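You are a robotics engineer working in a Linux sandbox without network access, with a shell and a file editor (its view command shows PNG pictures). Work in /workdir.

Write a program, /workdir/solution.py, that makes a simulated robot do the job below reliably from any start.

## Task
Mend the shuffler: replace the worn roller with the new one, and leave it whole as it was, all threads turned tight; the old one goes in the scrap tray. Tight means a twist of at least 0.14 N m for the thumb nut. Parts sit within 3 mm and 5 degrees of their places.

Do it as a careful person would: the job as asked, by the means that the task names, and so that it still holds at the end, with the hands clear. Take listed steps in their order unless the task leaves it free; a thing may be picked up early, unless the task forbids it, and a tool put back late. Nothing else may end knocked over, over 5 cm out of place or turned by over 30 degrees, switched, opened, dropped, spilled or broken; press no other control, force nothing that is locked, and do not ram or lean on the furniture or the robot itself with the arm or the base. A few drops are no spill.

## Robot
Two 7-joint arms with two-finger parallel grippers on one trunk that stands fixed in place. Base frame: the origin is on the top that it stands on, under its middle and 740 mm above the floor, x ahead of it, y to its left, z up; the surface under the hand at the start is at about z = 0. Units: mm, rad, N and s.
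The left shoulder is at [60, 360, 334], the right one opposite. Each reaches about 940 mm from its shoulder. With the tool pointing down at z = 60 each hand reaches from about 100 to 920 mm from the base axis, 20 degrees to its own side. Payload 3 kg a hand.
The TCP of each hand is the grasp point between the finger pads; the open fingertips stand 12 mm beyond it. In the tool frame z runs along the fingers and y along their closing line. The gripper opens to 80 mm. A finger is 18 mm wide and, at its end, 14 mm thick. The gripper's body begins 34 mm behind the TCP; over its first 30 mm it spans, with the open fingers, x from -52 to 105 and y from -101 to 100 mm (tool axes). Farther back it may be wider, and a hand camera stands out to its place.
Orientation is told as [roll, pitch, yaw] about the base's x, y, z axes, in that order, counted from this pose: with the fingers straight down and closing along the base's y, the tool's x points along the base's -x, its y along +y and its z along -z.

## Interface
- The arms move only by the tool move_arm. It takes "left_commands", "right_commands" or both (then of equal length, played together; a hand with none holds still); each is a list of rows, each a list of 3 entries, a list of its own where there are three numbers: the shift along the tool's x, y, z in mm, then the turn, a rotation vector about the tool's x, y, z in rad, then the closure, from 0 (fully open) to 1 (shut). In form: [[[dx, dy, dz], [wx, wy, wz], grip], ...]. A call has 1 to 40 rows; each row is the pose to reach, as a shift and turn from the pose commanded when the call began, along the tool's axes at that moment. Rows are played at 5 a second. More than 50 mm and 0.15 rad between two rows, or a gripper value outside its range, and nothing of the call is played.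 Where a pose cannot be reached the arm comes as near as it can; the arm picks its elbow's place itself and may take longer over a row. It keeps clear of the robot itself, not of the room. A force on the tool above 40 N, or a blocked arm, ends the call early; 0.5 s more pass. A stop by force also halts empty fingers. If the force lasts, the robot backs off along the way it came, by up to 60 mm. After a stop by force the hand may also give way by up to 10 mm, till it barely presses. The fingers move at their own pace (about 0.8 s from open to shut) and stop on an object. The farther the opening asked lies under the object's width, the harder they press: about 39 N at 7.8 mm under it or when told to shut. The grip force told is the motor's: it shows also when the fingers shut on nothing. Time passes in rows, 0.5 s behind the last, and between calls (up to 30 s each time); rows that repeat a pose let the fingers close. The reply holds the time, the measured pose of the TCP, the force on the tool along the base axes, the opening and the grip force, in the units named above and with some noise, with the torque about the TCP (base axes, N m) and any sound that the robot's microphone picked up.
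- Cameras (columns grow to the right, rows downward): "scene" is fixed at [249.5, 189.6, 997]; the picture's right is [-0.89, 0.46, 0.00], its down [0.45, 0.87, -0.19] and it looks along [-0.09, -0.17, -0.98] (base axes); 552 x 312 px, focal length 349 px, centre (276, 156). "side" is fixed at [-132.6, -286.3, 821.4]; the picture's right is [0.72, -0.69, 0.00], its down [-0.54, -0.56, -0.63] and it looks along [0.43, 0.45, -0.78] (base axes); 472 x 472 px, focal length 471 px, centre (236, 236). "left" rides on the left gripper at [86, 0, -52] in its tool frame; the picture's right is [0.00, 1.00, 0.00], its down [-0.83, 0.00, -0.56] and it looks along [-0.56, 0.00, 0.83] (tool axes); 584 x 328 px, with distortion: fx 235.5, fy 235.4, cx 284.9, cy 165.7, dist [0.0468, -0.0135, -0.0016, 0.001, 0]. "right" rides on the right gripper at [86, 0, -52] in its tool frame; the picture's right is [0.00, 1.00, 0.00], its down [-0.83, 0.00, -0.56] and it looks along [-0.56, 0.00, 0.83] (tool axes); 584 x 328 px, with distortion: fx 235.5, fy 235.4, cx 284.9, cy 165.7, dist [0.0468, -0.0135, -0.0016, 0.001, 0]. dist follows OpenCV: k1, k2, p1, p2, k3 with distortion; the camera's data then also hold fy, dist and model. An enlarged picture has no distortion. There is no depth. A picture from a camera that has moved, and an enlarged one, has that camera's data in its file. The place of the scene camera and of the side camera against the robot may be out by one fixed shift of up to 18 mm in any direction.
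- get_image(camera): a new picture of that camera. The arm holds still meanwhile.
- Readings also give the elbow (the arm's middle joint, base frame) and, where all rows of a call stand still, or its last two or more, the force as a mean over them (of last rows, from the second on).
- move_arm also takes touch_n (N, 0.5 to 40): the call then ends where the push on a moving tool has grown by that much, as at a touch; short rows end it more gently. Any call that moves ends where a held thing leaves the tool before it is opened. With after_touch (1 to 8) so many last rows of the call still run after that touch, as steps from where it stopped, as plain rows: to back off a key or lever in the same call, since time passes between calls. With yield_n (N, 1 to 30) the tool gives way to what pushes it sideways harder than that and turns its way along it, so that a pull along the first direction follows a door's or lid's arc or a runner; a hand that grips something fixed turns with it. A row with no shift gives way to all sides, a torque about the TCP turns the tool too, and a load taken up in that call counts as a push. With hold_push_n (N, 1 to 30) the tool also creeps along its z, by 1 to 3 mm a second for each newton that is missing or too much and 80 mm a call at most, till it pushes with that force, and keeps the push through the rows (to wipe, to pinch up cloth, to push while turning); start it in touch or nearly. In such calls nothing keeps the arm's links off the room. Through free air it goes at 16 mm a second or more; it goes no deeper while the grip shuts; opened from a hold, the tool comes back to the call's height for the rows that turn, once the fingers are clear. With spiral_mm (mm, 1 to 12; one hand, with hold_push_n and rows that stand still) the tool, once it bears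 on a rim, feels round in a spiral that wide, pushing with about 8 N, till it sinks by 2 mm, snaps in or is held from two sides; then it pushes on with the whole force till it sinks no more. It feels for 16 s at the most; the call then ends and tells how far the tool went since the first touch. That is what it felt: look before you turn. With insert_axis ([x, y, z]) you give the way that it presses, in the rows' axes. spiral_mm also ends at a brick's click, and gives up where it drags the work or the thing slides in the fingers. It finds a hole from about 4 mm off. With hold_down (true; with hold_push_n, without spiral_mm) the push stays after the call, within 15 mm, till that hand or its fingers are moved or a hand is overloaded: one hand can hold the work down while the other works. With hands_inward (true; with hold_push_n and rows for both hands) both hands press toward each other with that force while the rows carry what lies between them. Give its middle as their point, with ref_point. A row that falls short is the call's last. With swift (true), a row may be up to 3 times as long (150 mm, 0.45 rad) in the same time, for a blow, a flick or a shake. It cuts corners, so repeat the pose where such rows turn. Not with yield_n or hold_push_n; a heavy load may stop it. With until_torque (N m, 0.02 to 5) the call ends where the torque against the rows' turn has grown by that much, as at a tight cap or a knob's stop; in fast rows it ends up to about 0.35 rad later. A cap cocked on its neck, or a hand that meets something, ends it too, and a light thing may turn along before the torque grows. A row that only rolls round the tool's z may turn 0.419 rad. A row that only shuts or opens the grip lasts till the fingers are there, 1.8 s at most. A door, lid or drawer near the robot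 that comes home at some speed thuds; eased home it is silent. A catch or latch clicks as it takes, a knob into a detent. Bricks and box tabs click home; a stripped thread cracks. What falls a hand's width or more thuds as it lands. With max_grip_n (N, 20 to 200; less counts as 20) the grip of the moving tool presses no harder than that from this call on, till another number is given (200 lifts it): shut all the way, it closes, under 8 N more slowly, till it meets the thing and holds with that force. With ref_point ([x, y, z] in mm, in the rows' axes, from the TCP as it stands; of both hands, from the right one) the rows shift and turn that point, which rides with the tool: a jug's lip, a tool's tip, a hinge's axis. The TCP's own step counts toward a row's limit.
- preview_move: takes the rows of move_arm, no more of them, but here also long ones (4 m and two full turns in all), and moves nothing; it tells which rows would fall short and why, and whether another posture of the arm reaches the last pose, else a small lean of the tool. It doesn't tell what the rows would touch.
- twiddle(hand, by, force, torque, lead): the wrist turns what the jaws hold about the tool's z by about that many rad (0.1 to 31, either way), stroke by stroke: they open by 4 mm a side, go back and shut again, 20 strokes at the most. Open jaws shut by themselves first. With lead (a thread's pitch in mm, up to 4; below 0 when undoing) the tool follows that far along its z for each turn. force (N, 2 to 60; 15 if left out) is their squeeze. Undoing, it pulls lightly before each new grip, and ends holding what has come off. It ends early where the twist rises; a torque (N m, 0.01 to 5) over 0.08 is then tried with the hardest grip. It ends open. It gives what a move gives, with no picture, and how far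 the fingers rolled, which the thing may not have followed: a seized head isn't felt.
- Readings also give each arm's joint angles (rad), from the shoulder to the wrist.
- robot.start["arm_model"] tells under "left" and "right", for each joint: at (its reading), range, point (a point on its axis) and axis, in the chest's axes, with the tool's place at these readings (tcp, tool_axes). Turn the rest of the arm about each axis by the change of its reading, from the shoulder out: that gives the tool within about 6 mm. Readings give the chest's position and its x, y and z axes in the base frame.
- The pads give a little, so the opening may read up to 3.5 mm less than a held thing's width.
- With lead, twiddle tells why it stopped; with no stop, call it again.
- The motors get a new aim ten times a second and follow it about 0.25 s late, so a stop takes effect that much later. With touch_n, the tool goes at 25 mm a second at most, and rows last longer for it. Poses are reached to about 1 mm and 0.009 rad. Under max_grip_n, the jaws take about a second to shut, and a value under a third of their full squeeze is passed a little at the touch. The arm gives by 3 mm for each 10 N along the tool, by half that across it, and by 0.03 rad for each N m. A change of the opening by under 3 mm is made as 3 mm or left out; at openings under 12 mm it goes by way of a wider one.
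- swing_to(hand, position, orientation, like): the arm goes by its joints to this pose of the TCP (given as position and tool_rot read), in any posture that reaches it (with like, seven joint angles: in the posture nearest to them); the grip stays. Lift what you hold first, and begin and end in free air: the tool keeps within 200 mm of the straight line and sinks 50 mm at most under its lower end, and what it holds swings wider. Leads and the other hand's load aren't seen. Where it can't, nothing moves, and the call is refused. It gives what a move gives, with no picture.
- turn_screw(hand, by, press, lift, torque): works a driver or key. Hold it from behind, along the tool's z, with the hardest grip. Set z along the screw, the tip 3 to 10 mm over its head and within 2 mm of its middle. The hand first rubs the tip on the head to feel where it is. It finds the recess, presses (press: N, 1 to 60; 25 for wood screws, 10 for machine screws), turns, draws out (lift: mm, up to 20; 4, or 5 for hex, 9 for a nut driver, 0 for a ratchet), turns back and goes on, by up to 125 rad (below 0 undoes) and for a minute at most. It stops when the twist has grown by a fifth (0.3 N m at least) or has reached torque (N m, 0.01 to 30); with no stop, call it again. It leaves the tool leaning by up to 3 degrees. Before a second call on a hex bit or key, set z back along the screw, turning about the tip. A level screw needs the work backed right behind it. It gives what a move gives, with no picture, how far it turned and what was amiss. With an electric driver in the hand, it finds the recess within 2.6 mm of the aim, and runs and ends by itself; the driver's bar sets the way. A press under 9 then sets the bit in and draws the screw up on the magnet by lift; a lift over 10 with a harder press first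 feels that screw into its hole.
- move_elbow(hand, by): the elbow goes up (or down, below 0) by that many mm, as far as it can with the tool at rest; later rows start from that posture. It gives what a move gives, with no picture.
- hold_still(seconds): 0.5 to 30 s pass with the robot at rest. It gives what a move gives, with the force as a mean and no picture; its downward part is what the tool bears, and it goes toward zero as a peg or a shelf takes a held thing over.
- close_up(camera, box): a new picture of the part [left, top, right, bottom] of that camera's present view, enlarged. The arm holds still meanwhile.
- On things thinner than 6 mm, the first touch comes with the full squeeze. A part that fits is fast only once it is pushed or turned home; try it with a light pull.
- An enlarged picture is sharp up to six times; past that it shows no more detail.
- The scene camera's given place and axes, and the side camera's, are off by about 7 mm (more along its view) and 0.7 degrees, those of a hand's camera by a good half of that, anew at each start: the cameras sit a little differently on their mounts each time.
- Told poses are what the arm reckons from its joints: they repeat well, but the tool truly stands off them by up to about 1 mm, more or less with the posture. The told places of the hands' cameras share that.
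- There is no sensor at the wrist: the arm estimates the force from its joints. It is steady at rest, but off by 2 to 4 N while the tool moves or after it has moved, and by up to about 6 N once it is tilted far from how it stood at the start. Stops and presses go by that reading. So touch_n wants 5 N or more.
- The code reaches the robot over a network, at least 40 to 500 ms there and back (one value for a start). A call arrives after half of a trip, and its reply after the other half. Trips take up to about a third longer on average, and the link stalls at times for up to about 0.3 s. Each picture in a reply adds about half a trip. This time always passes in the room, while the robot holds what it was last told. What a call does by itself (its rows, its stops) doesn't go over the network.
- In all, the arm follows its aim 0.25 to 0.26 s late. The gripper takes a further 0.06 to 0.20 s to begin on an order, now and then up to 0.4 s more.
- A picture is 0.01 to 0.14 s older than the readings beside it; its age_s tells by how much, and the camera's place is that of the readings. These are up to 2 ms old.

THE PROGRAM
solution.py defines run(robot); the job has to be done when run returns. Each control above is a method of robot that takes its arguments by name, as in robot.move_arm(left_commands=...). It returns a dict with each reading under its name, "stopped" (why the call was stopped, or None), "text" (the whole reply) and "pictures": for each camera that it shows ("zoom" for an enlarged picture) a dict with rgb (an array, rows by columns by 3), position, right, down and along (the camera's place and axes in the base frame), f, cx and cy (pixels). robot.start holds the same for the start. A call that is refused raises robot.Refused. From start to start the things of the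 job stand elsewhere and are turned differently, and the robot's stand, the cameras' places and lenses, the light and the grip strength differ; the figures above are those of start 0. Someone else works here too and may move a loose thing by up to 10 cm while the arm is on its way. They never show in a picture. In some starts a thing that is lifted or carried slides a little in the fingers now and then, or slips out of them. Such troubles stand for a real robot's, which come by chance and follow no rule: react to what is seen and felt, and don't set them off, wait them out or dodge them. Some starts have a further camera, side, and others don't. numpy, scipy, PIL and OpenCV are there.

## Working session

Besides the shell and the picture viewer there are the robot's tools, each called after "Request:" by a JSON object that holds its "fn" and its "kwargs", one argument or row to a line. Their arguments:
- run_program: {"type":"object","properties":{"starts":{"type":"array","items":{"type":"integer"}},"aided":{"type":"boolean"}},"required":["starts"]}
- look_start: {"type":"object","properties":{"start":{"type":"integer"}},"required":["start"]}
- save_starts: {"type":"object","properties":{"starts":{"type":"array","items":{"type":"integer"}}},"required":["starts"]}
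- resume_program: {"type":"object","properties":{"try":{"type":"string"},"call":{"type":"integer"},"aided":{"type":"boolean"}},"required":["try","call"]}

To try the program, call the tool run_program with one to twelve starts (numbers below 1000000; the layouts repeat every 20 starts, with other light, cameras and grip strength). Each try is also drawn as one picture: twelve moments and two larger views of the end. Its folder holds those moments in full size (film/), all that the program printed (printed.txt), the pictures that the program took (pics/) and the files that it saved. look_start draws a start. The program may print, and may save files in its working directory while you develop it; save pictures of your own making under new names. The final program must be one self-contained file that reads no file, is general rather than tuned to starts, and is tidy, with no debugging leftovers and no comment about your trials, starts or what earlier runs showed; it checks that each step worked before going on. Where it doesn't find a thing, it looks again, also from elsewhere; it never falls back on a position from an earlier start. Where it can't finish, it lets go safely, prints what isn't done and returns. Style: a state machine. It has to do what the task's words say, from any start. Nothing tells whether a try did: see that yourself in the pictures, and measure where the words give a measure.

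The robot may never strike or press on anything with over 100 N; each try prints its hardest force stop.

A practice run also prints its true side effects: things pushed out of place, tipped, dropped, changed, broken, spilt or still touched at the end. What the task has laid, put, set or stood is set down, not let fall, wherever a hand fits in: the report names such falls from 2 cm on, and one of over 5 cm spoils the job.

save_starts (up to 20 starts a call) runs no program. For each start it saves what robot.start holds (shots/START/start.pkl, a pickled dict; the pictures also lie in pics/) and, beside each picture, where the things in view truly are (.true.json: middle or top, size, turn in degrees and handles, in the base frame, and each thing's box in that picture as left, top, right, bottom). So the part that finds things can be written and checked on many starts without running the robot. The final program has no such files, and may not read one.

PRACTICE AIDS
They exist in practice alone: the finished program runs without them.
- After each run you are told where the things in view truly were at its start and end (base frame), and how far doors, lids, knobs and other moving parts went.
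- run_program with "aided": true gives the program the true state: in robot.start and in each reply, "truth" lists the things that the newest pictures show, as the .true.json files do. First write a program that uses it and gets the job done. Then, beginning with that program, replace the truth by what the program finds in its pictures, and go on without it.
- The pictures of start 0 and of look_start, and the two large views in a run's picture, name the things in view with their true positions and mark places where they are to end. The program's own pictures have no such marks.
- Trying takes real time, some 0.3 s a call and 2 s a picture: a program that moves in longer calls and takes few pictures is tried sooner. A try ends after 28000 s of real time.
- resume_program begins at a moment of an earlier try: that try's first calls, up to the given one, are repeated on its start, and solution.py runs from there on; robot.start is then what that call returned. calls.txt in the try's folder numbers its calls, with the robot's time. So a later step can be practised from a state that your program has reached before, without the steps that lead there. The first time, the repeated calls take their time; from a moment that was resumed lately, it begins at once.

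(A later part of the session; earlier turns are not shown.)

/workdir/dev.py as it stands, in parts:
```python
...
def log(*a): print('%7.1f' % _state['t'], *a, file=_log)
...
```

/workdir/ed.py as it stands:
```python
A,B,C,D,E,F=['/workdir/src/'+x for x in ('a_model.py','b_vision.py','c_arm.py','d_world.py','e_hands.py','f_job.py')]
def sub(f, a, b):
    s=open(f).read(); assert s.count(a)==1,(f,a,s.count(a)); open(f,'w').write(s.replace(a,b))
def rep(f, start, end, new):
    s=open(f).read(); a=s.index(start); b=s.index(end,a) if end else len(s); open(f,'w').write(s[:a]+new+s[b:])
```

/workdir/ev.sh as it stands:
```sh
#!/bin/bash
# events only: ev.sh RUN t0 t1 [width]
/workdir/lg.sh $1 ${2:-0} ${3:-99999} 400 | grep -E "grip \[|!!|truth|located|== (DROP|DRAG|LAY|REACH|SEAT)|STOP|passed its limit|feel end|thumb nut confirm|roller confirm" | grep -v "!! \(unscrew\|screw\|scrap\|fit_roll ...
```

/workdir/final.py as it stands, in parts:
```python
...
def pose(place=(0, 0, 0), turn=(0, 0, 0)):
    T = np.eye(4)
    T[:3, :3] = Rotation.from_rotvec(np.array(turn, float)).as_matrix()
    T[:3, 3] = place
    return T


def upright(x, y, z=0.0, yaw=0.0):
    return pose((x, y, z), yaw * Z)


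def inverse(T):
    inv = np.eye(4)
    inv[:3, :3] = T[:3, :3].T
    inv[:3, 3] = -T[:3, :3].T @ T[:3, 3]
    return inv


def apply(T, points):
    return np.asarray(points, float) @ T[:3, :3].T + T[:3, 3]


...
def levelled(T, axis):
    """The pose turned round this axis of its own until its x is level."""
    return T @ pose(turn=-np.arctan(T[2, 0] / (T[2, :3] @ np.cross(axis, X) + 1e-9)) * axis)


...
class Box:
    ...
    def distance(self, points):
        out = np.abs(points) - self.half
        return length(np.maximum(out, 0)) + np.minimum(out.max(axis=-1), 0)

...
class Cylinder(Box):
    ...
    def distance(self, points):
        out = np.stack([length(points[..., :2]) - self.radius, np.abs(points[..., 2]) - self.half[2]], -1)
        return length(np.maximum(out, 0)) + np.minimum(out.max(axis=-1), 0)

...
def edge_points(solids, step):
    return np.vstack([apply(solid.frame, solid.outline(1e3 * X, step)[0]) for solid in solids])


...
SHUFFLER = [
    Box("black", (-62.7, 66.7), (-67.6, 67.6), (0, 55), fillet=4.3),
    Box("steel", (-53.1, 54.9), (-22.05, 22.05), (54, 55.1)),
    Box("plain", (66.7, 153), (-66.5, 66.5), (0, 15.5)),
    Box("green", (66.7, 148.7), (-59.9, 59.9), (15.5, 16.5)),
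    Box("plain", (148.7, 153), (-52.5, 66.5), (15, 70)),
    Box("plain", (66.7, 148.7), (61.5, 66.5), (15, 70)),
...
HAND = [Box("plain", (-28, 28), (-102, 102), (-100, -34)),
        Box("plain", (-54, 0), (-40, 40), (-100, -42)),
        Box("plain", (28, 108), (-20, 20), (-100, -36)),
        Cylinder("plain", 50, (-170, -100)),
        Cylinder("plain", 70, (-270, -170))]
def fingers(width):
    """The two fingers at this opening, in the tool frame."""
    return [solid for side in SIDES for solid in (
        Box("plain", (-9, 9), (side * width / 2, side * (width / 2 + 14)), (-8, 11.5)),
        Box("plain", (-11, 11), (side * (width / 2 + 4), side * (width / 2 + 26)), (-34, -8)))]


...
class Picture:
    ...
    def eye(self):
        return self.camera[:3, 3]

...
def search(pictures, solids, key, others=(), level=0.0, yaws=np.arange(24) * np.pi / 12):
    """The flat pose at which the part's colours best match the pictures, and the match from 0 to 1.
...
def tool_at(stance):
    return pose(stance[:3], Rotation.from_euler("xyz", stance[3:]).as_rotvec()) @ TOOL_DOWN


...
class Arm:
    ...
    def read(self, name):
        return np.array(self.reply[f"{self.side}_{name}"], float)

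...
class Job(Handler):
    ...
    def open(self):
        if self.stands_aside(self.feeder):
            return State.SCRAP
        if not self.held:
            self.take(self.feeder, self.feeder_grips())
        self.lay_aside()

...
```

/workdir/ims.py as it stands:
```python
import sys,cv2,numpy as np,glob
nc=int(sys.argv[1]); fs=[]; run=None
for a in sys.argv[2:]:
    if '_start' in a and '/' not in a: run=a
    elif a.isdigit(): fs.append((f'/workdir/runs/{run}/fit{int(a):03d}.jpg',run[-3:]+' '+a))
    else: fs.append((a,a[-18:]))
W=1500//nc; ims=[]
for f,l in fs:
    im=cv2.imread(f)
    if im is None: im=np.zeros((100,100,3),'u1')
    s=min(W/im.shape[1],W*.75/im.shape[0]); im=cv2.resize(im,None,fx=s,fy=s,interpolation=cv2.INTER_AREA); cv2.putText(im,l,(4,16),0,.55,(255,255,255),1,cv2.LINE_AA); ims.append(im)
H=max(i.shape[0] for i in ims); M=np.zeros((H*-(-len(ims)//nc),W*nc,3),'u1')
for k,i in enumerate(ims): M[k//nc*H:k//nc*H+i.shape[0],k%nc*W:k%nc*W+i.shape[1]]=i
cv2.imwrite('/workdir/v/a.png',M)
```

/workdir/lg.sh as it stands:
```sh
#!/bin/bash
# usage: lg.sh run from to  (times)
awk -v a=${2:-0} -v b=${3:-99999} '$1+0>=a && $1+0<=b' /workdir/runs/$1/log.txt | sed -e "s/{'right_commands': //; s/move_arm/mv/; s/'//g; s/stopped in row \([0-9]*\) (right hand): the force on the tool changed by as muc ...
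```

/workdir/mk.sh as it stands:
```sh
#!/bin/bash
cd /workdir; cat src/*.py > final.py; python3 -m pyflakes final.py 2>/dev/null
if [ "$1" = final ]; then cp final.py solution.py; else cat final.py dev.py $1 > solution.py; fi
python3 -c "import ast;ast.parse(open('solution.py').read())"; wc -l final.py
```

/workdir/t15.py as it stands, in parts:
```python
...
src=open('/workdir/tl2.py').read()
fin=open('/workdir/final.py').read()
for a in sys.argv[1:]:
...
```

Request:
{"fn": "run_program", "kwargs": {
  "starts": [500003,500094,500162,500249],
  "aided": true
}}

```text
start 500003: the program ran to its end; ended at 848 s after 691 calls; force stops 0; side effects: none; picture: runs/032_start500003/film.png
truly, at the start (base frame, mm): card shuffler middle [228.0, 97.0, 46.0], turned -141.0 degrees; card feeder middle [264.0, 126.0, 90.0], turned -141.0 degrees; feed roller middle [283.0, 142.0, 69.0], turned -141.0 degrees; new roller middle [216.0, 288.0, 19.0], turned -70.0 degrees; thumb nut middle [228.0, 172.0, 91.0], turned -141.0 degrees; thumb nut middle [301.0, 82.0, 91.0], turned -141.0 degrees; worn roller middle [244.0, 111.0, 69.0], turned -141.0 degrees; scrap tray top [255.0, -200.0, 4.0], turned -90.0 degrees; leaflet middle [598.0, 137.0, 133.0], turned -92.0 degrees; scrap tray middle [255.0, -200.0, 13.0], turned -90.0 degrees
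truly, at the end (base frame, mm): card shuffler middle [228.0, 97.0, 46.0], turned -141.0 degrees; card feeder middle [264.0, 126.0, 90.0], turned -141.0 degrees; feed roller middle [283.0, 142.0, 69.0], turned -141.0 degrees; new roller middle [230.0, 214.0, 11.0], turned -31.0 degrees; thumb nut middle [228.0, 172.0, 91.0], turned -141.0 degrees; thumb nut middle [301.0, 82.0, 91.0], turned -141.0 degrees; worn roller middle [244.0, 111.0, 69.0], turned -141.0 degrees; scrap tray top [255.0, -200.0, 4.0], turned -90.0 degrees; scrap tray middle [255.0, -200.0, 13.0], turned -90.0 degrees
While taking off the thumb nuts: the new roller slipped out of the fingers.
While taking off the thumb nuts: there is no clear way there.
While taking off the thumb nuts: there is no clear way there.
While taking off the thumb nuts: there is no clear way there.
While taking off the thumb nuts: there is no clear way there.
While taking off the thumb nuts: there is no clear way there.
While taking off the thumb nuts: there is no clear way there.
While taking off the thumb nuts: there is no clear way there.
While taking off the thumb nuts: there is no clear way there.
While taking off the thumb nuts: there is no clear way there.
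While taking off the thumb nuts: there is no clear way there.
While taking off the thumb nuts: there is no clear way there.
While taking off the thumb nuts: there is no clear way there.
While taking off the thumb nuts: there is no clear way there.
While taking off the thumb nuts: there is no clear way there.
While taking off the thumb nuts: there is no clear way there.
Not done: taking off the thumb nuts; taking off the card feeder; putting the worn roller in the scrap tray; fitting the new roller; putting the card feeder back; screwing the thumb nuts tight; checking the work.

start 500094: the program ran to its end; ended at 670 s after 453 calls; force stops 0; side effects: none; picture: runs/032_start500094/film.png
truly, at the start (base frame, mm): card shuffler middle [349.0, 133.0, 46.0], turned -109.0 degrees; card feeder middle [365.0, 176.0, 90.0], turned -109.0 degrees; feed roller middle [373.0, 200.0, 69.0], turned -109.0 degrees; new roller middle [375.0, 320.0, 19.0], turned -110.0 degrees; thumb nut middle [310.0, 196.0, 91.0], turned -109.0 degrees; thumb nut middle [420.0, 158.0, 91.0], turned -109.0 degrees; worn roller middle [356.0, 153.0, 69.0], turned -109.0 degrees; scrap tray top [305.0, -150.0, 4.0], turned -90.0 degrees; leaflet middle [602.0, 237.0, 133.0], turned -101.0 degrees; roller rest middle [375.0, 321.0, 11.0], turned -110.0 degrees
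truly, at the end (base frame, mm): card shuffler middle [350.0, 132.0, 46.0], turned -109.0 degrees; card feeder middle [365.0, 176.0, 90.0], turned -109.0 degrees; feed roller middle [373.0, 200.0, 69.0], turned -109.0 degrees; new roller middle [289.0, 65.0, 27.0], turned -89.0 degrees; thumb nut middle [310.0, 196.0, 91.0], turned -109.0 degrees; thumb nut middle [420.0, 158.0, 91.0], turned -109.0 degrees; worn roller middle [357.0, 153.0, 69.0], turned -109.0 degrees; scrap tray top [305.0, -150.0, 4.0], turned -90.0 degrees; scrap tray middle [305.0, -150.0, 13.0], turned -90.0 degrees
While taking off the thumb nuts: the new roller slipped out of the fingers.
While taking off the thumb nuts: the fingers met something at the new roller.
While taking off the thumb nuts: the fingers met something at the new roller.
While taking off the thumb nuts: the fingers met something at the new roller.
While taking off the thumb nuts: the fingers met something at the new roller.
While taking off the thumb nuts: the fingers met something at the new roller.
While taking off the thumb nuts: the fingers met something at the new roller.
While taking off the thumb nuts: the fingers met something at the new roller.
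While taking off the thumb nuts: the fingers met something at the new roller.
While taking off the thumb nuts: the fingers met something at the new roller.
While taking off the thumb nuts: the fingers met something at the new roller.
While taking off the thumb nuts: the fingers met something at the new roller.
While taking off the thumb nuts: the fingers met something at the new roller.
While taking off the thumb nuts: the fingers met something at the new roller.
freed in round 1 at 574
While taking off the thumb nuts: the new roller slipped out of the fingers.
While taking off the thumb nuts: the fingers met something at the new roller.
Not done: taking off the thumb nuts; taking off the card feeder; putting the worn roller in the scrap tray; fitting the new roller; putting the card feeder back; screwing the thumb nuts tight; checking the work.

start 500162: the program ran to its end; ended at 973 s after 650 calls; force stops 2, the hardest at 40 N; side effects: none; picture: runs/032_start500162/film.png
truly, at the start (base frame, mm): card shuffler middle [389.0, 54.0, 46.0], turned -114.0 degrees; card feeder middle [408.0, 96.0, 90.0], turned -114.0 degrees; feed roller middle [418.0, 119.0, 69.0], turned -114.0 degrees; new roller middle [391.0, 243.0, 19.0], turned -103.0 degrees; thumb nut middle [355.0, 121.0, 91.0], turned -114.0 degrees; thumb nut middle [461.0, 73.0, 91.0], turned -114.0 degrees; worn roller middle [398.0, 73.0, 69.0], turned -114.0 degrees; scrap tray top [305.0, -200.0, 4.0], turned -90.0 degrees; leaflet middle [660.0, -31.0, 133.0], turned -90.0 degrees; roller rest middle [391.0, 244.0, 11.0], turned -103.0 degrees; scrap tray middle [305.0, -200.0, 13.0], turned -90.0 degrees
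truly, at the end (base frame, mm): card shuffler middle [389.0, 54.0, 46.0], turned -114.0 degrees; card feeder middle [408.0, 96.0, 90.0], turned -114.0 degrees; feed roller middle [418.0, 119.0, 69.0], turned -114.0 degrees; new roller middle [220.0, 49.0, 11.0], turned 54.0 degrees; thumb nut middle [355.0, 121.0, 91.0], turned -114.0 degrees; thumb nut middle [461.0, 73.0, 91.0], turned -114.0 degrees; worn roller middle [398.0, 73.0, 69.0], turned -114.0 degrees; scrap tray top [305.0, -200.0, 4.0], turned -90.0 degrees; scrap tray middle [305.0, -200.0, 13.0], turned -90.0 degrees; leaflet middle [660.0, -31.0, 133.0], turned -90.0 degrees
While taking off the thumb nuts: the new roller slipped out of the fingers.
While taking off the thumb nuts: there is no clear way there.
While taking off the thumb nuts: there is no clear way there.
While taking off the thumb nuts: there is no clear way there.
While taking off the thumb nuts: there is no clear way there.
While taking off the thumb nuts: there is no clear way there.
While taking off the thumb nuts: there is no clear way there.
While taking off the thumb nuts: there is no clear way there.
While taking off the thumb nuts: there is no clear way there.
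While taking off the thumb nuts: there is no clear way there.
While taking off the thumb nuts: there is no clear way there.
While taking off the thumb nuts: there is no clear way there.
While taking off the thumb nuts: there is no clear way there.
While taking off the thumb nuts: there is no clear way there.
While taking off the thumb nuts: there is no clear way there.
While taking off the thumb nuts: there is no clear way there.
Not done: taking off the thumb nuts; taking off the card feeder; putting the worn roller in the scrap tray; fitting the new roller; putting the card feeder back; screwing the thumb nuts tight; checking the work.

start 500249: the program ran to its end; ended at 432 s after 335 calls; force stops 0; side effects: none; picture: runs/032_start500249/film.png
truly, at the start (base frame, mm): card shuffler middle [388.0, 4.0, 46.0], turned -121.0 degrees; card feeder middle [412.0, 44.0, 90.0], turned -121.0 degrees; feed roller middle [425.0, 65.0, 69.0], turned -121.0 degrees; new roller middle [312.0, 256.0, 19.0], turned -83.0 degrees; thumb nut middle [363.0, 75.0, 91.0], turned -121.0 degrees; thumb nut middle [462.0, 14.0, 91.0], turned -121.0 degrees; worn roller middle [399.0, 23.0, 69.0], turned -121.0 degrees; scrap tray top [305.0, -250.0, 4.0], turned -90.0 degrees; leaflet middle [638.0, 34.0, 133.0], turned -96.0 degrees; scrap tray middle [305.0, -250.0, 13.0], turned -90.0 degrees; roller rest middle [312.0, 257.0, 11.0], turned -83.0 degrees
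truly, at the end (base frame, mm): card shuffler middle [388.0, 4.0, 46.0], turned -121.0 degrees; card feeder middle [412.0, 44.0, 90.0], turned -121.0 degrees; feed roller middle [425.0, 65.0, 69.0], turned -121.0 degrees; new roller middle [240.0, 59.0, 11.0], turned -45.0 degrees; thumb nut middle [363.0, 75.0, 91.0], turned -121.0 degrees; thumb nut middle [462.0, 14.0, 91.0], turned -121.0 degrees; worn roller middle [399.0, 23.0, 69.0], turned -121.0 degrees; scrap tray top [305.0, -250.0, 4.0], turned -90.0 degrees; scrap tray middle [305.0, -250.0, 13.0], turned -90.0 degrees; leaflet middle [638.0, 34.0, 133.0], turned -96.0 degrees
While taking off the thumb nuts: the new roller slipped out of the fingers.
freed in round 1 at 154
While taking off the thumb nuts: the new roller slipped out of the fingers.
While taking off the thumb nuts: there is no clear way there.
While taking off the thumb nuts: there is no clear way there.
freed in round 2 at 330
While taking off the thumb nuts: the new roller slipped out of the fingers.
freed in round 3 at 428
The shuffler is mended.
```

```bash
cd /workdir; for r in 500003 500162; do echo == $r; ./ev.sh 032_start$r 0 1600 190 | grep -E "INJ|located|DRAG|limit|!! drag|grip|truth" | head -60; done
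```

```text
== 500003
 13.1 truth card feeder [264, 126, 90] -141/0; new roller [216, 288, 19] -70/11; thumb nut [228, 172, 91] -141/0; thumb nut [301, 82, 91] -141/0; worn roller [244, 111, 69] -141/9; scrap tra
 20.3 truth leaflet [598, 137, 133] -92/0; roller rest [216, 289, 11] -70/0
 143.6 grip [ 0. -4. 5.8 0. 34.4 -90. ] 38 [0. 0.12 0. ]
 161.6 !! INJECTED DROP at [227.5, 207.5, 80.3] [-23. -86. 60.]
 167.3 truth new roller [230, 214, 11] -31/6; roller rest [215, 288, 11] -70/0
 206.3 located new roller [229. 214.5 11. 0. 0. 149.2] 11.0 centre [228.9 214.5 11. ] tilt 0
 263.5 == DRAG new roller
 267.8 !! drag NoWay(there is no clear way there)
 302.1 == DRAG new roller
 307.8 !! drag NoWay(there is no clear way there)
 345.8 == DRAG new roller
 349.9 !! drag NoWay(there is no clear way there)
 387.4 == DRAG new roller
 391.6 !! drag NoWay(there is no clear way there)
 433.5 == DRAG new roller
 438.1 !! drag NoWay(there is no clear way there)
 480.7 == DRAG new roller
 484.9 !! drag NoWay(there is no clear way there)
 521.6 == DRAG new roller
 525.9 !! drag NoWay(there is no clear way there)
 561.5 == DRAG new roller
 566.0 !! drag NoWay(there is no clear way there)
 611.1 == DRAG new roller
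 615.2 !! drag NoWay(there is no clear way there)
 662.8 == DRAG new roller
 666.8 !! drag NoWay(there is no clear way there)
 702.6 == DRAG new roller
 706.5 !! drag NoWay(there is no clear way there)
 742.7 == DRAG new roller
 746.4 !! drag NoWay(there is no clear way there)
 783.7 == DRAG new roller
 787.7 !! drag NoWay(there is no clear way there)
 825.8 == DRAG new roller
 829.7 !! drag NoWay(there is no clear way there)
== 500162
 12.7 truth card feeder [408, 96, 90] -114/0; new roller [391, 243, 19] -103/11; thumb nut [355, 121, 91] -114/0; thumb nut [461, 73, 91] -114/0; worn roller [398, 73, 69] -114/9; scrap tray
 18.2 truth roller rest [391, 244, 11] -103/0
 75.8 grip [-0. -8. 7. 0. -0. 90.] 34 [ 0. -0.31 0. ]
 85.9 !! INJECTED DROP at [367.9, -4.7, 93.5] [109. 5. 95.]
 91.3 truth new roller [376, -9, 27] -120/33
 121.5 located new roller [ 375.2 -8.7 25.5 0.1 0. -119.7] None centre [375.1 -8.8 25.5] tilt 0
 155.3 == DRAG new roller
 181.4 truth new roller [372, -7, 27] -120/34; worn roller [398, 73, 69] -114/10
 207.7 located new roller [ 372.1 -7.1 25.7 -0.8 -0. -119.7] None centre [372.1 -7.2 25.7] tilt 0
 218.1 == DRAG new roller
 244.7 truth new roller [349, 7, 27] -120/34
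 272.2 located new roller [ 348.3 7.6 25.4 -179.3 0. -119.7] None centre [348.3 7.6 25.4] tilt 179
 283.8 == DRAG new roller
 302.7 truth new roller [329, 20, 27] -120/34; worn roller [398, 73, 69] -114/11
 329.9 located new roller [ 328.8 20.2 25.2 -179.5 0. -119.8] None centre [328.7 20.2 25.2] tilt 179
 340.8 == DRAG new roller
 360.3 truth new roller [309, 33, 27] -120/34
 387.5 located new roller [ 309. 32.8 24.9 -179.6 0. -120. ] None centre [309. 32.8 24.9] tilt 179
 398.9 == DRAG new roller
 418.4 truth new roller [289, 31, 20] -79/65
 445.8 located new roller [ 288.5 31.3 18.7 -148.3 0. -121.3] None centre [288.5 31.3 18.7] tilt 148
 456.9 == DRAG new roller
 476.9 truth new roller [278, 37, 14] -106/57
 504.5 located new roller [ 278.2 37.4 12.5 -168.9 -0. -120.7] None centre [278.1 37.3 12.5] tilt 168
 515.5 == DRAG new roller
 535.2 truth new roller [271, 43, 11] -126/59
 566.3 located new roller [ 270.8 42.9 9. -179.9 0. -126.4] None centre [270.7 42.8 9. ] tilt 179
 577.2 == DRAG new roller
 597.0 truth new roller [271, 43, 11] -126/56
 627.9 located new roller [ 271. 43. 9.1 -179.6 -0. -126.3] None centre [270.9 43. 9.1] tilt 179
 644.0 == DRAG new roller
 692.6 located new roller [ 271. 43.4 8.6 -179.9 -0. -126.2] None centre [271. 43.3 8.6] tilt 179
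 703.3 == DRAG new roller
 720.6 truth new roller [271, 43, 11] -127/56
 748.6 located new roller [ 270.9 43.1 8.6 -179.9 0. -126.6] None centre [270.9 43.1 8.6] tilt 179
 759.3 == DRAG new roller
 780.5 truth new roller [256, 41, 11] 53/101
 811.8 located new roller [ 256.4 41. 8.9 -179.9 0. -126.8] None centre [256.4 41. 8.9] tilt 179
 822.5 == DRAG new roller
 843.9 truth new roller [237, 54, 11] 54/101
 875.0 located new roller [ 236.5 53.9 8.9 -179.7 -0. -126. ] None centre [236.4 53.9 8.9] tilt 179
 885.8 == DRAG new roller
 907.0 truth new roller [220, 49, 11] 55/169
 938.2 located new roller [ 220. 48.8 8.8 -179.7 -0. -125.2] None centre [220. 48.7 8.8] tilt 179
 949.1 == DRAG new roller
```

```bash
cd /workdir; ./ev.sh 032_start500094 60 330 190 | head -70
```

```text
 61.4 fit008 new roller confirm share 0.00 [ 377.1 313.1 19. 0. 0. -110.2] d [0. 0. 0. 0. 0. 0.] 0.0s
 61.4 fit009 new roller confirm share 0.90 [ 375.5 320.3 18.3 0. -0. -109.5] d [-6.2 -3.95 -0.74 0. 0. 0.7 ] 0.0s
 67.9 fit010 new roller confirm share 0.77 [ 375.3 320.1 18.4 0. -0. -109.4] d [ 0.23 -0.13 -0.61 0. 0. 0.1 ] 0.0s
 67.9 fit011 new roller confirm share 0.77 [ 375.3 320.1 18.4 0. -0. -109.4] d [ 0.23 -0.12 -0.62 0. -0. 0.15] 0.0s
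 67.9 fit012 new roller confirm share 0.77 [ 375.3 320.1 18.4 0. -0. -109.3] d [ 0.24 -0.11 -0.61 0. -0. 0.16] 0.0s
 67.9 fit013 new roller confirm pics 2 share 0.84 [ 375.4 320.2 17.8 -0. -0. -109.5] d [-0.1 0.05 -1.2 -0.01 0. -0.04] 0.0s
 77.2 fit014 new roller confirm share 0.69 [ 375.6 320.4 18.2 0. 0. -109.5] d [-0.23 0.12 -0.77 0. -0. -0. ] 0.0s
 77.2 fit015 new roller confirm share 0.68 [ 375.6 320.4 18.2 0. 0. -109.5] d [-0.23 0.12 -0.77 0. -0. -0.02] 0.0s
 77.2 fit016 new roller confirm share 0.69 [ 375.6 320.4 18.2 0. 0. -109.5] d [-0.23 0.12 -0.77 0. 0. -0.03] 0.1s
 77.2 fit017 new roller confirm pics 3 share 0.80 [ 375.5 320.2 18. 0. 0. -109.5] d [ 0.22 -0.06 -1.01 0.01 -0. -0.01] 0.1s
 78.7 feel end err [-0.46 0.23 -0.49 -0. 0. -0. ]
 80.0 feel end err [-0.26 0.33 0.21 -0. -0.01 0. ]
 80.0 grip [-0. 0. 5. 0. -0. 0.] 80.0 [0. 0. 0.]
 92.9 feel end err [-0.14 0.26 -0.8 0. 0. 0. ]
 95.6 !! INJECTED DROP at [280.9, 72.9, 93.7] [126. -45. 95.]
 100.3 truth new roller [281, 72, 27] 90/12; roller rest [376, 321, 11] -109/0
 124.8 located new roller [280.9 72.4 26.9 -0.7 0. 89.9] None centre [280.9 72.5 26.9] tilt 0
 124.8 == DROP TEST round 1
 124.8 == REACH_ROUND new roller
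 128.2 fit025 new roller confirm share 1.00 [281.1 72.6 26.7 -0.7 -0. 89.8] d [ 0.19 -0.17 -0.14 0.06 -0. -0.08] 0.0s
 133.2 fit026 new roller confirm share 0.83 [281.3 72.4 26.9 -0.6 -0. 89.8] d [ 0.04 -0.4 0.08 0.15 -0. -0.02] 0.0s
 146.1 fit027 new roller confirm share 1.00 [281.4 72.6 26.7 -0.5 0. 89.9] d [ 0.21 -0.47 -0.2 0.19 0. 0.02] 0.0s
 147.5 feel end err [ 0.74 0.33 0.62 -0. 0. 0. ]
 150.4 feel end err [-3.79 1.78 4.38 0. 0. 0. ]
 151.4 !! reach_round Retry(the fingers met something at the new roller)
 155.6 truth worn roller [356, 153, 69] -109/10
 155.6 == DROP TEST round 1
 155.6 == REACH_ROUND new roller
 159.7 fit031 new roller confirm share 0.99 [281.5 72.3 26.4 -0.8 0. 90. ] d [-0.08 -0.56 -0.5 -0.05 -0. 0.14] 0.0s
 164.7 fit032 new roller confirm share 0.84 [281.3 72.2 26.6 -0.5 -0. 89.7] d [-0.19 -0.31 -0.23 0.19 0. -0.15] 0.0s
 177.1 fit033 new roller confirm share 0.99 [281.3 72.2 26.7 -0.4 0. 89.9] d [-0.2 -0.4 -0.2 0.31 0. 0.01] 0.0s
 178.7 feel end err [ 1.21 -0.37 -0.05 -0.01 -0.01 0. ]
 181.4 feel end err [-3.92 1.35 4.69 0. 0. 0. ]
 182.4 !! reach_round Retry(the fingers met something at the new roller)
 186.6 truth feed roller [373, 200, 69] -109/10
 186.6 == DROP TEST round 1
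 186.6 == REACH_ROUND new roller
 190.8 fit037 new roller confirm share 0.95 [281.7 72.4 26.2 -0.7 0. 90.1] d [-0.02 -0.7 -0.68 0.02 -0. 0.24] 0.0s
 195.7 fit038 new roller confirm share 0.84 [281.4 72.3 26.8 -0.5 -0. 89.8] d [-0.09 -0.45 -0.09 0.24 -0. -0.11] 0.0s
 208.7 fit039 new roller confirm share 1.00 [281.5 72.3 26.6 -0.3 0. 90. ] d [-0.07 -0.51 -0.26 0.41 0. 0.1 ] 0.0s
 210.0 feel end err [-0.57 0.04 0.18 -0. 0.01 0. ]
 211.8 feel end err [-3.43 1.75 3.16 0. 0. 0. ]
 212.8 !! reach_round Retry(the fingers met something at the new roller)
 216.8 == DROP TEST round 1
 216.8 == REACH_ROUND new roller
 221.0 fit041 new roller confirm share 0.99 [281.6 72.2 26.3 -0.8 0. 90. ] d [-0.23 -0.62 -0.52 -0.05 0. 0.18] 0.0s
 225.9 fit042 new roller confirm share 0.81 [281.5 72.2 26.6 -0.5 -0. 89.8] d [-0.24 -0.55 -0.22 0.23 -0. -0.07] 0.0s
 238.6 fit043 new roller confirm share 1.00 [281.2 72.3 26.9 -0.6 0. 89.9] d [-0.13 -0.25 0.05 0.08 -0. 0. ] 0.0s
 240.1 feel end err [ 0.22 0.03 -0.49 0. 0.01 0. ]
 241.8 feel end err [-3.52 0.93 1.67 0.01 0. 0.01]
 242.8 !! reach_round Retry(the fingers met something at the new roller)
 247.0 == DROP TEST round 1
 247.0 == REACH_ROUND new roller
 251.7 fit047 new roller confirm share 0.97 [281.6 72.4 26.2 -0.7 0. 90. ] d [ 0.03 -0.64 -0.64 0.06 0. 0.13] 0.0s
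 256.6 fit048 new roller confirm share 0.80 [281.5 72.2 26.8 -0.3 -0. 89.8] d [-0.18 -0.56 -0.09 0.41 -0. -0.03] 0.0s
 269.6 fit049 new roller confirm share 1.00 [281.8 72.4 26.6 -0.4 0. 90. ] d [-0.03 -0.87 -0.23 0.27 -0. 0.13] 0.0s
 270.9 feel end err [ 0.24 0.33 0.02 -0. 0.01 -0.01]
 273.8 feel end err [-3.5 1.99 3.98 0. -0. 0. ]
 274.7 !! reach_round Retry(the fingers met something at the new roller)
 278.9 truth worn roller [357, 153, 69] -109/10
 278.9 == DROP TEST round 1
 278.9 == REACH_ROUND new roller
 283.0 fit053 new roller confirm share 0.99 [281.6 72. 26.3 -0.8 0. 90. ] d [-0.42 -0.67 -0.52 -0.08 -0. 0.16] 0.0s
 287.9 fit054 new roller confirm share 0.88 [281.6 71.9 26.7 -0.5 -0. 89.8] d [-0.45 -0.61 -0.15 0.2 0. -0.06] 0.0s
 300.8 fit055 new roller confirm share 1.00 [281.7 72.4 26.6 -0.5 0. 90. ] d [-0.05 -0.79 -0.29 0.25 0. 0.15] 0.0s
 302.1 feel end err [-0.26 -0.17 -0.28 -0. -0. -0. ]
 304.9 feel end err [-3.4 2.38 4.78 0.01 0.01 0.01]
 305.9 !! reach_round Retry(the fingers met something at the new roller)
 310.1 == DROP TEST round 1
 310.1 == REACH_ROUND new roller
```

```bash
cd /workdir; python3 ims.py 2 032_start500094 25 26 27 33; ./lg.sh 032_start500094 133 152 250 | grep -v preview; ./ev.sh 032_start500094 330 700 190 | grep -E "grip|INJ|located|!! reach|truth"
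```

```text
 133.2 fit026 new roller confirm pics 1 share 0.83 [281.3 72.4 26.9 -0.6 -0. 89.8] d [ 0.04 -0.4 0.08 0.15 -0. -0.02] 0.0s
 134.3 #92 mv 2} -> [267.3, 107.1, 139.5] [-0.001, -0.002, 1.958] F [-2.0, 2.6, -1.1] w 37.1 0.1 q56 [-0.2, 0.6] 
 143.9 #94 mv 21} -> [243.2, 89.6, 63.6] [0.141, 0.609, 2.89] F [-0.6, -0.4, -2.7] w 37.1 0.1 q56 [-1.0, 0.9] 
 145.1 #95 mv 2} -> [243.2, 89.5, 63.5] [0.141, 0.609, 2.89] F [-0.7, -0.3, -2.5] w 41.9 0.1 q56 [-1.0, 0.9] 
 146.1 fit027 new roller confirm pics 1 share 1.00 [281.4 72.6 26.7 -0.5 0. 89.9] d [ 0.21 -0.47 -0.2 0.19 0. 0.02] 0.0s
 146.1 feel from err [-7.96 3.73 12.02 -0. 0. 0. ]
 147.5 #98 mv 3, touch_n: 7.0} -> [251.9, 86.1, 52.1] [0.141, 0.609, 2.89] F [-2.2, -0.2, -0.9] w 41.9 0.0 q56 [-1.0, 0.9] 
 147.5 feel end err [ 0.74 0.33 0.62 -0. 0. 0. ]
 147.5 feel from err [-9.49 5.88 16.88 -0. 0. 0. ]
 149.3 #99 mv 5, touch_n: 7.0} -> [257.7, 82.0, 40.3] [0.145, 0.602, 2.892] F [-1.9, -1.1, -2.0] w 41.9 0.1 q56 [-1.0, 0.9] >> TOUCH 
 150.4 #100 mv 2, touch_n: 7.0} -> [257.6, 82.0, 39.6] [0.143, 0.609, 2.89] F [-2.6, -0.7, -1.3] w 41.9 0.0 q56 [-1.1, 0.9] >> TOUCH 
 150.4 feel end err [-3.79 1.78 4.38 0. 0. 0. ]
 151.4 #101 mv 2} -> [240.2, 91.2, 68.5] [0.141, 0.609, 2.892] F [-0.1, -0.1, -2.9] w 41.9 0.1 q56 [-1.0, 0.9] 
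 151.4 !! reach_round Retry(the fingers met something at the new roller)
 151.4 == RECOVER
 337.1 !! reach_round Retry(the fingers met something at the new roller)
 341.4 truth new roller [282, 72, 27] 90/12; worn roller [357, 153, 69] -109/11
 368.5 !! reach_round Retry(the fingers met something at the new roller)
 372.7 truth feed roller [373, 200, 69] -109/11
 399.9 !! reach_round Retry(the fingers met something at the new roller)
 430.2 !! reach_round Retry(the fingers met something at the new roller)
 460.7 !! reach_round Retry(the fingers met something at the new roller)
 490.7 !! reach_round Retry(the fingers met something at the new roller)
 495.0 truth new roller [282, 72, 27] 90/13
 521.3 !! reach_round Retry(the fingers met something at the new roller)
 550.8 grip [ 0. 20.9 8.7 0. 34.4 90. ] 42 [ 0.02 0.12 -0.33]
 555.7 truth new roller [286, 75, 47] 84/40
 561.4 truth new roller [183, 104, 57] 109/33
 573.9 truth new roller [183, 104, 11] 109/34
 591.0 grip [ -0. 0. 5. 0. -0. -90.] 38 [0. 0. 0.]
 604.5 !! INJECTED DROP at [290.3, 65.3, 94.6] [130. -34. 95.]
 609.1 truth new roller [289, 65, 27] -89/34
 636.6 located new roller [289.5 65.2 26.8 -0.7 -0. -89.1] None centre [289.5 65.2 26.8] tilt 0
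 663.9 !! reach_round Retry(the fingers met something at the new roller)
```

View /workdir/v/a.png

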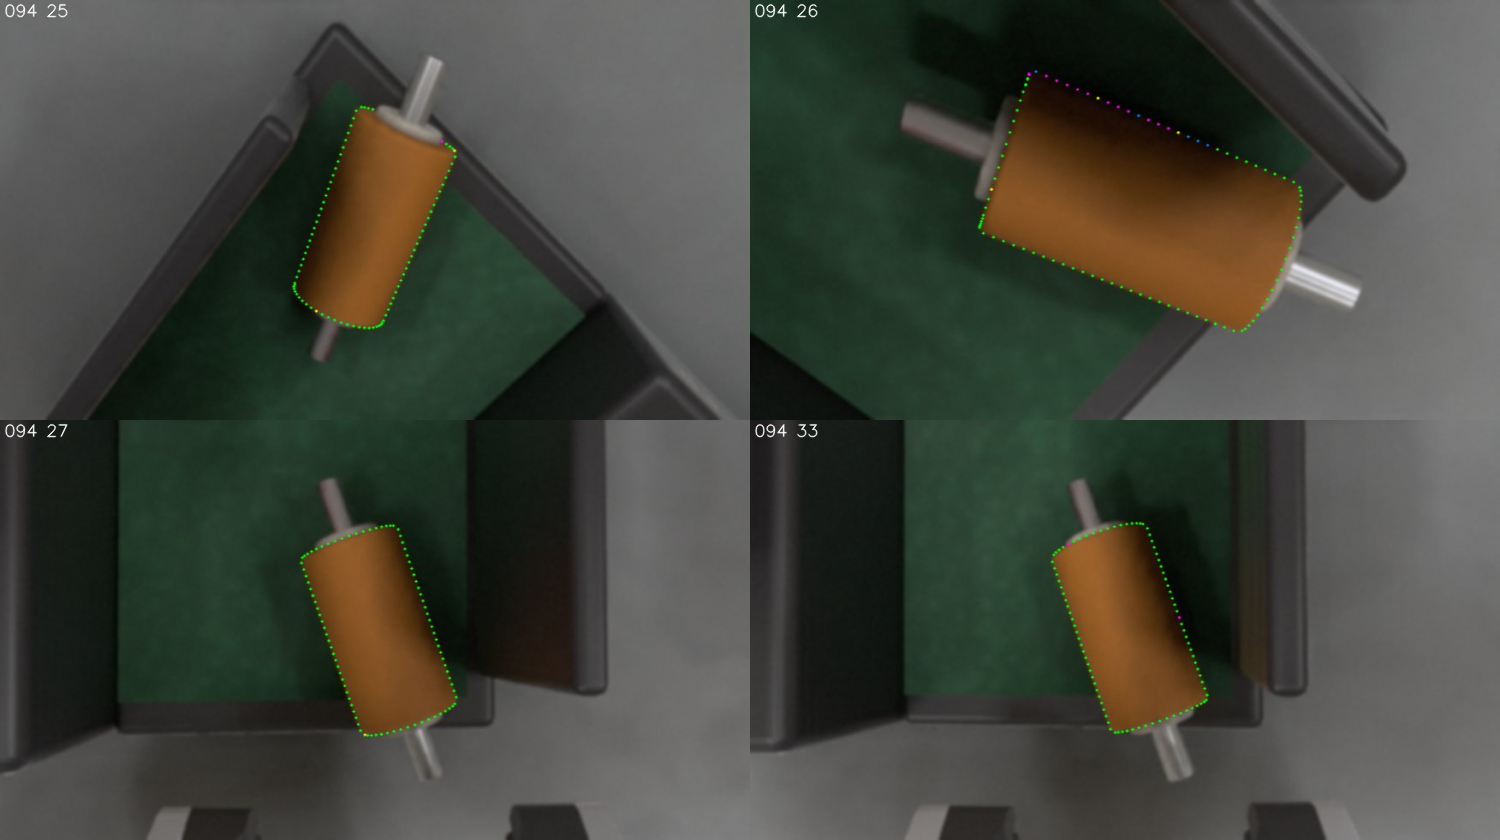

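```bash
cd /workdir; grep -E "shuffler (confirm|calibrate)" runs/032_start500094/log.txt | head -4 | cut -c1-170; cat > t44.py <<'E'
exec(open('final.py').read())
np.set_printoptions(precision=1,suppress=True)
S=upright(365.1,176.5,0,np.radians(-109.0))
import re
for l in open('runs/032_start500094/log.txt'):
    m=re.search(r'shuffler calibrate pics 4 share \S+ \[(.*?)\]',l)
    if m: v=np.array(m.group(1).split(),float); S=upright(v[0],v[1],0,np.radians(v[5])); print(v)
for l in open('runs/032_start500094/log.txt'):
    if 'the force on the tool changed' in l and 'touch_n\': 7' in l:
        m=re.search(r'-> \[(.*?)\] \[(.*?)\] F \[(.*?)\] w (\S+)',l)
        st=np.array((m.group(1)+','+m.group(2)).split(','),float); w=float(m.group(4))
        tool=tool_at(st); P=apply(S,edge_points(SHUFFLER,1)); Q=apply(inverse(tool),P)
        out=[]
        for k,s in enumerate(fingers(w)+HAND):
            d=s.distance(apply(inverse(s.frame),Q)); i=d.argmin()
            if d[i]<8: out.append((k,round(d[i],1),apply(inverse(S),P[i]).round().tolist(),Q[i].round().tolist()))
        print(l[:8],st[3:],m.group(3),out)
E
python3 t44.py | cut -c1-330
```

```text
  100.3  fit018 shuffler confirm pics 1 share 0.79 [ 364.9  177.3   -1.3   -0.    -0.  -109.4] d [-0.21 -0.22 -1.3  -0.01 -0.04 -0.01]  0.1s
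  100.3  fit019 shuffler confirm pics 1 share 0.78 [ 364.9  177.1   -1.4   -0.    -0.  -109.4] d [-0.06 -0.2  -1.42 -0.02 -0.02 -0.02]  0.2s
  100.3  fit020 shuffler confirm pics 1 share 0.78 [ 364.8  177.1   -1.4   -0.    -0.  -109.4] d [-0.06 -0.21 -1.39 -0.02 -0.02 -0.01]  0.2s
  104.5  fit021 shuffler confirm pics 1 share 0.93 [ 365.1  177.    -0.6   -0.    -0.1 -109.4] d [ 0.21  0.34 -0.58 -0.05 -0.05 -0.05]  0.1s
  149.3  [0.1 0.6 2.9] -1.9, -1.1, -2.0 [(0, np.float64(8.0), [91.0, -67.0, 16.0], [-8.0, -36.0, 19.0]), (2, np.float64(4.3), [149.0, -53.0, 39.0], [13.0, 24.0, 14.0])]
  150.4  [0.1 0.6 2.9] -2.6, -0.7, -1.3 [(0, np.float64(7.4), [91.0, -67.0, 16.0], [-8.0, -36.0, 19.0]), (2, np.float64(4.5), [149.0, -53.0, 38.0], [13.0, 24.0, 14.0])]
  180.3  [-0.1  0.6  2.7] -3.5, 0.6, -3.2 [(2, np.float64(4.4), [149.0, -53.0, 33.0], [13.0, 22.0, 14.0])]
  181.4  [-0.1  0.6  2.7] -2.0, 0.6, -0.6 [(2, np.float64(4.4), [149.0, -53.0, 33.0], [13.0, 22.0, 14.0])]
  211.8  [0.2 0.7 2.9] -1.4, -0.1, -1.0 [(0, np.float64(5.4), [93.0, -67.0, 16.0], [-9.0, -34.0, 17.0]), (2, np.float64(4.7), [149.0, -53.0, 38.0], [13.0, 24.0, 14.0])]
  241.8  [-0.2  0.7  2.7] -0.9, -0.2, -4.3 [(2, np.float64(4.4), [153.0, -53.0, 30.0], [12.0, 26.0, 15.0])]
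  272.6  [0.1 0.6 2.9] -1.8, 2.0, -4.3 [(0, np.float64(6.7), [92.0, -67.0, 16.0], [-7.0, -35.0, 18.0]), (2, np.float64(4.4), [149.0, -53.0, 37.0], [13.0, 24.0, 14.0])]
  273.8  [0.1 0.6 2.9] -2.7, 2.0, -3.2 [(0, np.float64(7.1), [92.0, -67.0, 16.0], [-8.0, -35.0, 19.0]), (2, np.float64(4.2), [149.0, -53.0, 38.0], [13.0, 24.0, 14.0])]
  303.8  [0.1 0.6 2.9] -1.2, -0.4, -3.2 [(0, np.float64(7.8), [92.0, -67.0, 16.0], [-8.0, -34.0, 19.0]), (2, np.float64(4.3), [149.0, -53.0, 39.0], [13.0, 25.0, 14.0])]
  304.9  [0.1 0.6 2.9] -1.4, -0.2, -3.3 [(0, np.float64(7.7), [92.0, -67.0, 16.0], [-9.0, -34.0, 19.0]), (2, np.float64(4.2), [149.0, -53.0, 39.0], [13.0, 25.0, 14.0])]
  334.9  [0.1 0.6 2.9] -1.7, 1.2, -2.0 [(0, np.float64(7.7), [93.0, -67.0, 16.0], [-9.0, -34.0, 19.0]), (2, np.float64(4.0), [149.0, -53.0, 39.0], [13.0, 24.0, 13.0])]
  336.2  [0.1 0.6 2.9] -1.5, 1.2, -2.7 [(0, np.float64(7.0), [92.0, -67.0, 16.0], [-8.0, -35.0, 18.0]), (2, np.float64(4.0), [149.0, -53.0, 38.0], [12.0, 24.0, 14.0])]
  366.4  [0.1 0.6 2.9] -2.8, 1.3, -1.9 [(0, np.float64(7.4), [93.0, -67.0, 16.0], [-9.0, -34.0, 19.0]), (2, np.float64(4.2), [149.0, -53.0, 38.0], [12.0, 24.0, 14.0])]
  367.5  [0.1 0.6 2.9] -2.9, 1.3, -2.4 [(0, np.float64(7.2), [93.0, -67.0, 16.0], [-9.0, -34.0, 19.0]), (2, np.float64(4.1), [149.0, -53.0, 38.0], [12.0, 24.0, 14.0])]
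  397.8  [0.1 0.6 2.9] -3.2, 1.2, -2.2 [(0, np.float64(6.7), [93.0, -67.0, 16.0], [-8.0, -34.0, 18.0]), (2, np.float64(3.9), [149.0, -53.0, 38.0], [12.0, 24.0, 13.0])]
  399.0  [0.1 0.6 2.9] -1.7, -0.2, -1.8 [(0, np.float64(7.5), [92.0, -67.0, 16.0], [-8.0, -34.0, 19.0]), (2, np.float64(4.1), [149.0, -53.0, 38.0], [12.0, 24.0, 14.0])]
  429.2  [0.1 0.6 2.9] -1.5, 0.4, -2.1 [(0, np.float64(5.3), [93.0, -67.0, 16.0], [-7.0, -34.0, 17.0]), (2, np.float64(4.0), [153.0, -53.0, 36.0], [12.0, 28.0, 14.0])]
  459.7  [0.1 0.6 2.9] -1.8, 0.2, -1.2 [(0, np.float64(6.1), [92.0, -67.0, 16.0], [-8.0, -34.0, 17.0]), (2, np.float64(3.9), [149.0, -53.0, 37.0], [12.0, 25.0, 14.0])]
  488.8  [-0.1  0.5  2.7] -3.5, 0.9, -2.6 [(2, np.float64(3.6), [149.0, -53.0, 34.0], [12.0, 21.0, 13.0])]
  489.8  [-0.1  0.5  2.7] -3.9, 0.6, -0.9 [(2, np.float64(3.5), [149.0, -53.0, 34.0], [12.0, 22.0, 13.0])]
  519.3  [-0.1  0.5  2.7] -0.9, 0.7, -2.6 [(2, np.float64(3.3), [153.0, -53.0, 32.0], [12.0, 26.0, 13.0])]
  520.4  [-0.1  0.5  2.7] -1.9, -0.4, -2.7 [(2, np.float64(3.2), [153.0, -53.0, 32.0], [12.0, 26.0, 13.0])]
  661.9  [-0.   0.7 -2.8] -2.5, 0.7, -3.9 []
  663.0  [-0.   0.7 -2.8] -0.9, 1.2, -3.3 []
```

```bash
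cd /workdir; ./lg.sh 032_start500094 645 666 250 | grep -v preview; python3 - <<'E'
from ed import *
sub(A,'(148.7, 153), (-52.5, 66.5), (15, 70)','(148.7, 153), (-57.5, 66.5), (15, 70)')
sub(A,'''    """The pose turned round this axis of its own until its x is level."""
    return T @ pose(turn=-np.arctan(T[2, 0] / (T[2, :3] @ np.cross(axis, X) + 1e-9)) * axis)''','''    """The pose turned round this axis of its own until its x is level and its z, if that can turn, is up."""
    return T @ pose(turn=np.arctan2(T[2, 0], T[2, :3] @ np.cross(X, axis)) * axis)''')
E
./mk.sh; grep -n "levelled" src/*.py; python3 - <<'E'
exec(open('/workdir/final.py').read())
np.set_printoptions(precision=2,suppress=True)
r=np.random.default_rng(0)
for k in range(5):
    T=pose(turn=r.normal(size=3)*2)
    print(levelled(T,Y)[2,:3],T[2,1],levelled(T,Z)[2,:3],T[2,2])
print(levelled(np.eye(4),Y),levelled(np.eye(4),Z))
E
```

```text
 645.0 fit211 new roller confirm pics 1 share 0.95 [289.6 65.1 26.6 -0.6 0. -88.6] d [ 0.12 0.06 -0.18 0.1 0. 0.43] 0.0s
 646.1 #441 mv 2} -> [255.4, 78.7, 140.6] [0.002, -0.002, 2.752] F [0.6, 1.2, -2.5] w 37.1 0.0 q56 [-0.1, 0.5] 
 655.4 #443 mv 17} -> [247.7, 50.2, 81.0] [-0.003, 0.712, -2.798] F [-2.1, 0.5, -4.6] w 37.1 0.1 q56 [-1.9, 0.6] 
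 655.4 feel from err [ 0.12 0.26 19.46 0. 0. 0. ]
 656.8 #444 mv 4, touch_n: 8.0} -> [247.1, 50.0, 61.2] [-0.003, 0.712, -2.798] F [-0.7, 2.5, -2.3] w 37.1 0.1 q56 [-1.9, 0.6] 
 656.8 feel end err [-0.48 0.06 -0.34 0. 0. 0. ]
 658.0 #445 mv 2} -> [247.1, 50.0, 61.2] [-0.003, 0.712, -2.798] F [-0.8, 2.3, -2.3] w 41.9 0.1 q56 [-1.9, 0.6] 
 659.0 fit212 new roller confirm pics 1 share 1.00 [289. 65. 26.6 -0.5 0. -88.9] d [ 0.21 -0.45 -0.2 0.15 0. 0.21] 0.0s
 659.0 feel from err [-9.65 -3.29 11.05 0. 0. 0. ]
 660.6 #448 mv 4, touch_n: 7.0} -> [256.6, 53.8, 50.9] [-0.007, 0.704, -2.8] F [-3.3, 1.4, -3.5] w 41.9 0.0 q56 [-1.9, 0.6] 
 660.6 feel end err [-0.15 0.51 0.75 -0. -0. -0. ]
 660.6 feel from err [-12.37 -3.97 15.93 -0. -0. -0. ]
 661.9 #449 mv 5, touch_n: 7.0} -> [260.3, 54.3, 44.9] [-0.005, 0.704, -2.799] F [-2.5, 0.7, -3.9] w 41.9 0.0 q56 [-2.0, 0.6] >> TOUCH 
 663.0 #450 mv 3, touch_n: 7.0} -> [260.9, 54.3, 44.7] [-0.007, 0.709, -2.803] F [-0.9, 1.2, -3.3] w 42.1 0.1 q56 [-2.0, 0.6] >> TOUCH 
 663.0 feel end err [-8.07 -3.47 9.73 -0. 0. -0. ]
 663.9 #451 mv 2} -> [240.6, 47.5, 71.5] [-0.009, 0.71, -2.804] F [-0.4, 1.8, -4.1] w 41.9 0.2 q56 [-1.9, 0.6] 
 663.9 !! reach_round Retry(the fingers met something at the new roller)
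1858 final.py
src/a_model.py:61:def levelled(T, axis):
src/d_world.py:41:            place = levelled(place, self.axis)
[0.   0.04 1.  ] 0.037818917057435175 [-0.   -0.33  0.94] 0.9427488511025006
[-0.   -0.18  0.98] -0.1803264444796189 [-0.   -0.87  0.48] 0.4845397786918874
[ 0.   -0.69  0.73] -0.687991657408469 [-0.   -0.78 -0.62] -0.6211840235550633
[ 0.   -0.31  0.95] -0.3066087428963369 [-0.   -0.32 -0.95] -0.9478138950552177
[-0.    0.75  0.66] 0.7516434250441464 [-0.   -0.76  0.65] 0.6490496588921466
[[1. 0. 0. 0.]
 [0. 1. 0. 0.]
 [0. 0. 1. 0.]
 [0. 0. 0. 1.]] [[1. 0. 0. 0.]
 [0. 1. 0. 0.]
 [0. 0. 1. 0.]
 [0. 0. 0. 1.]]
```

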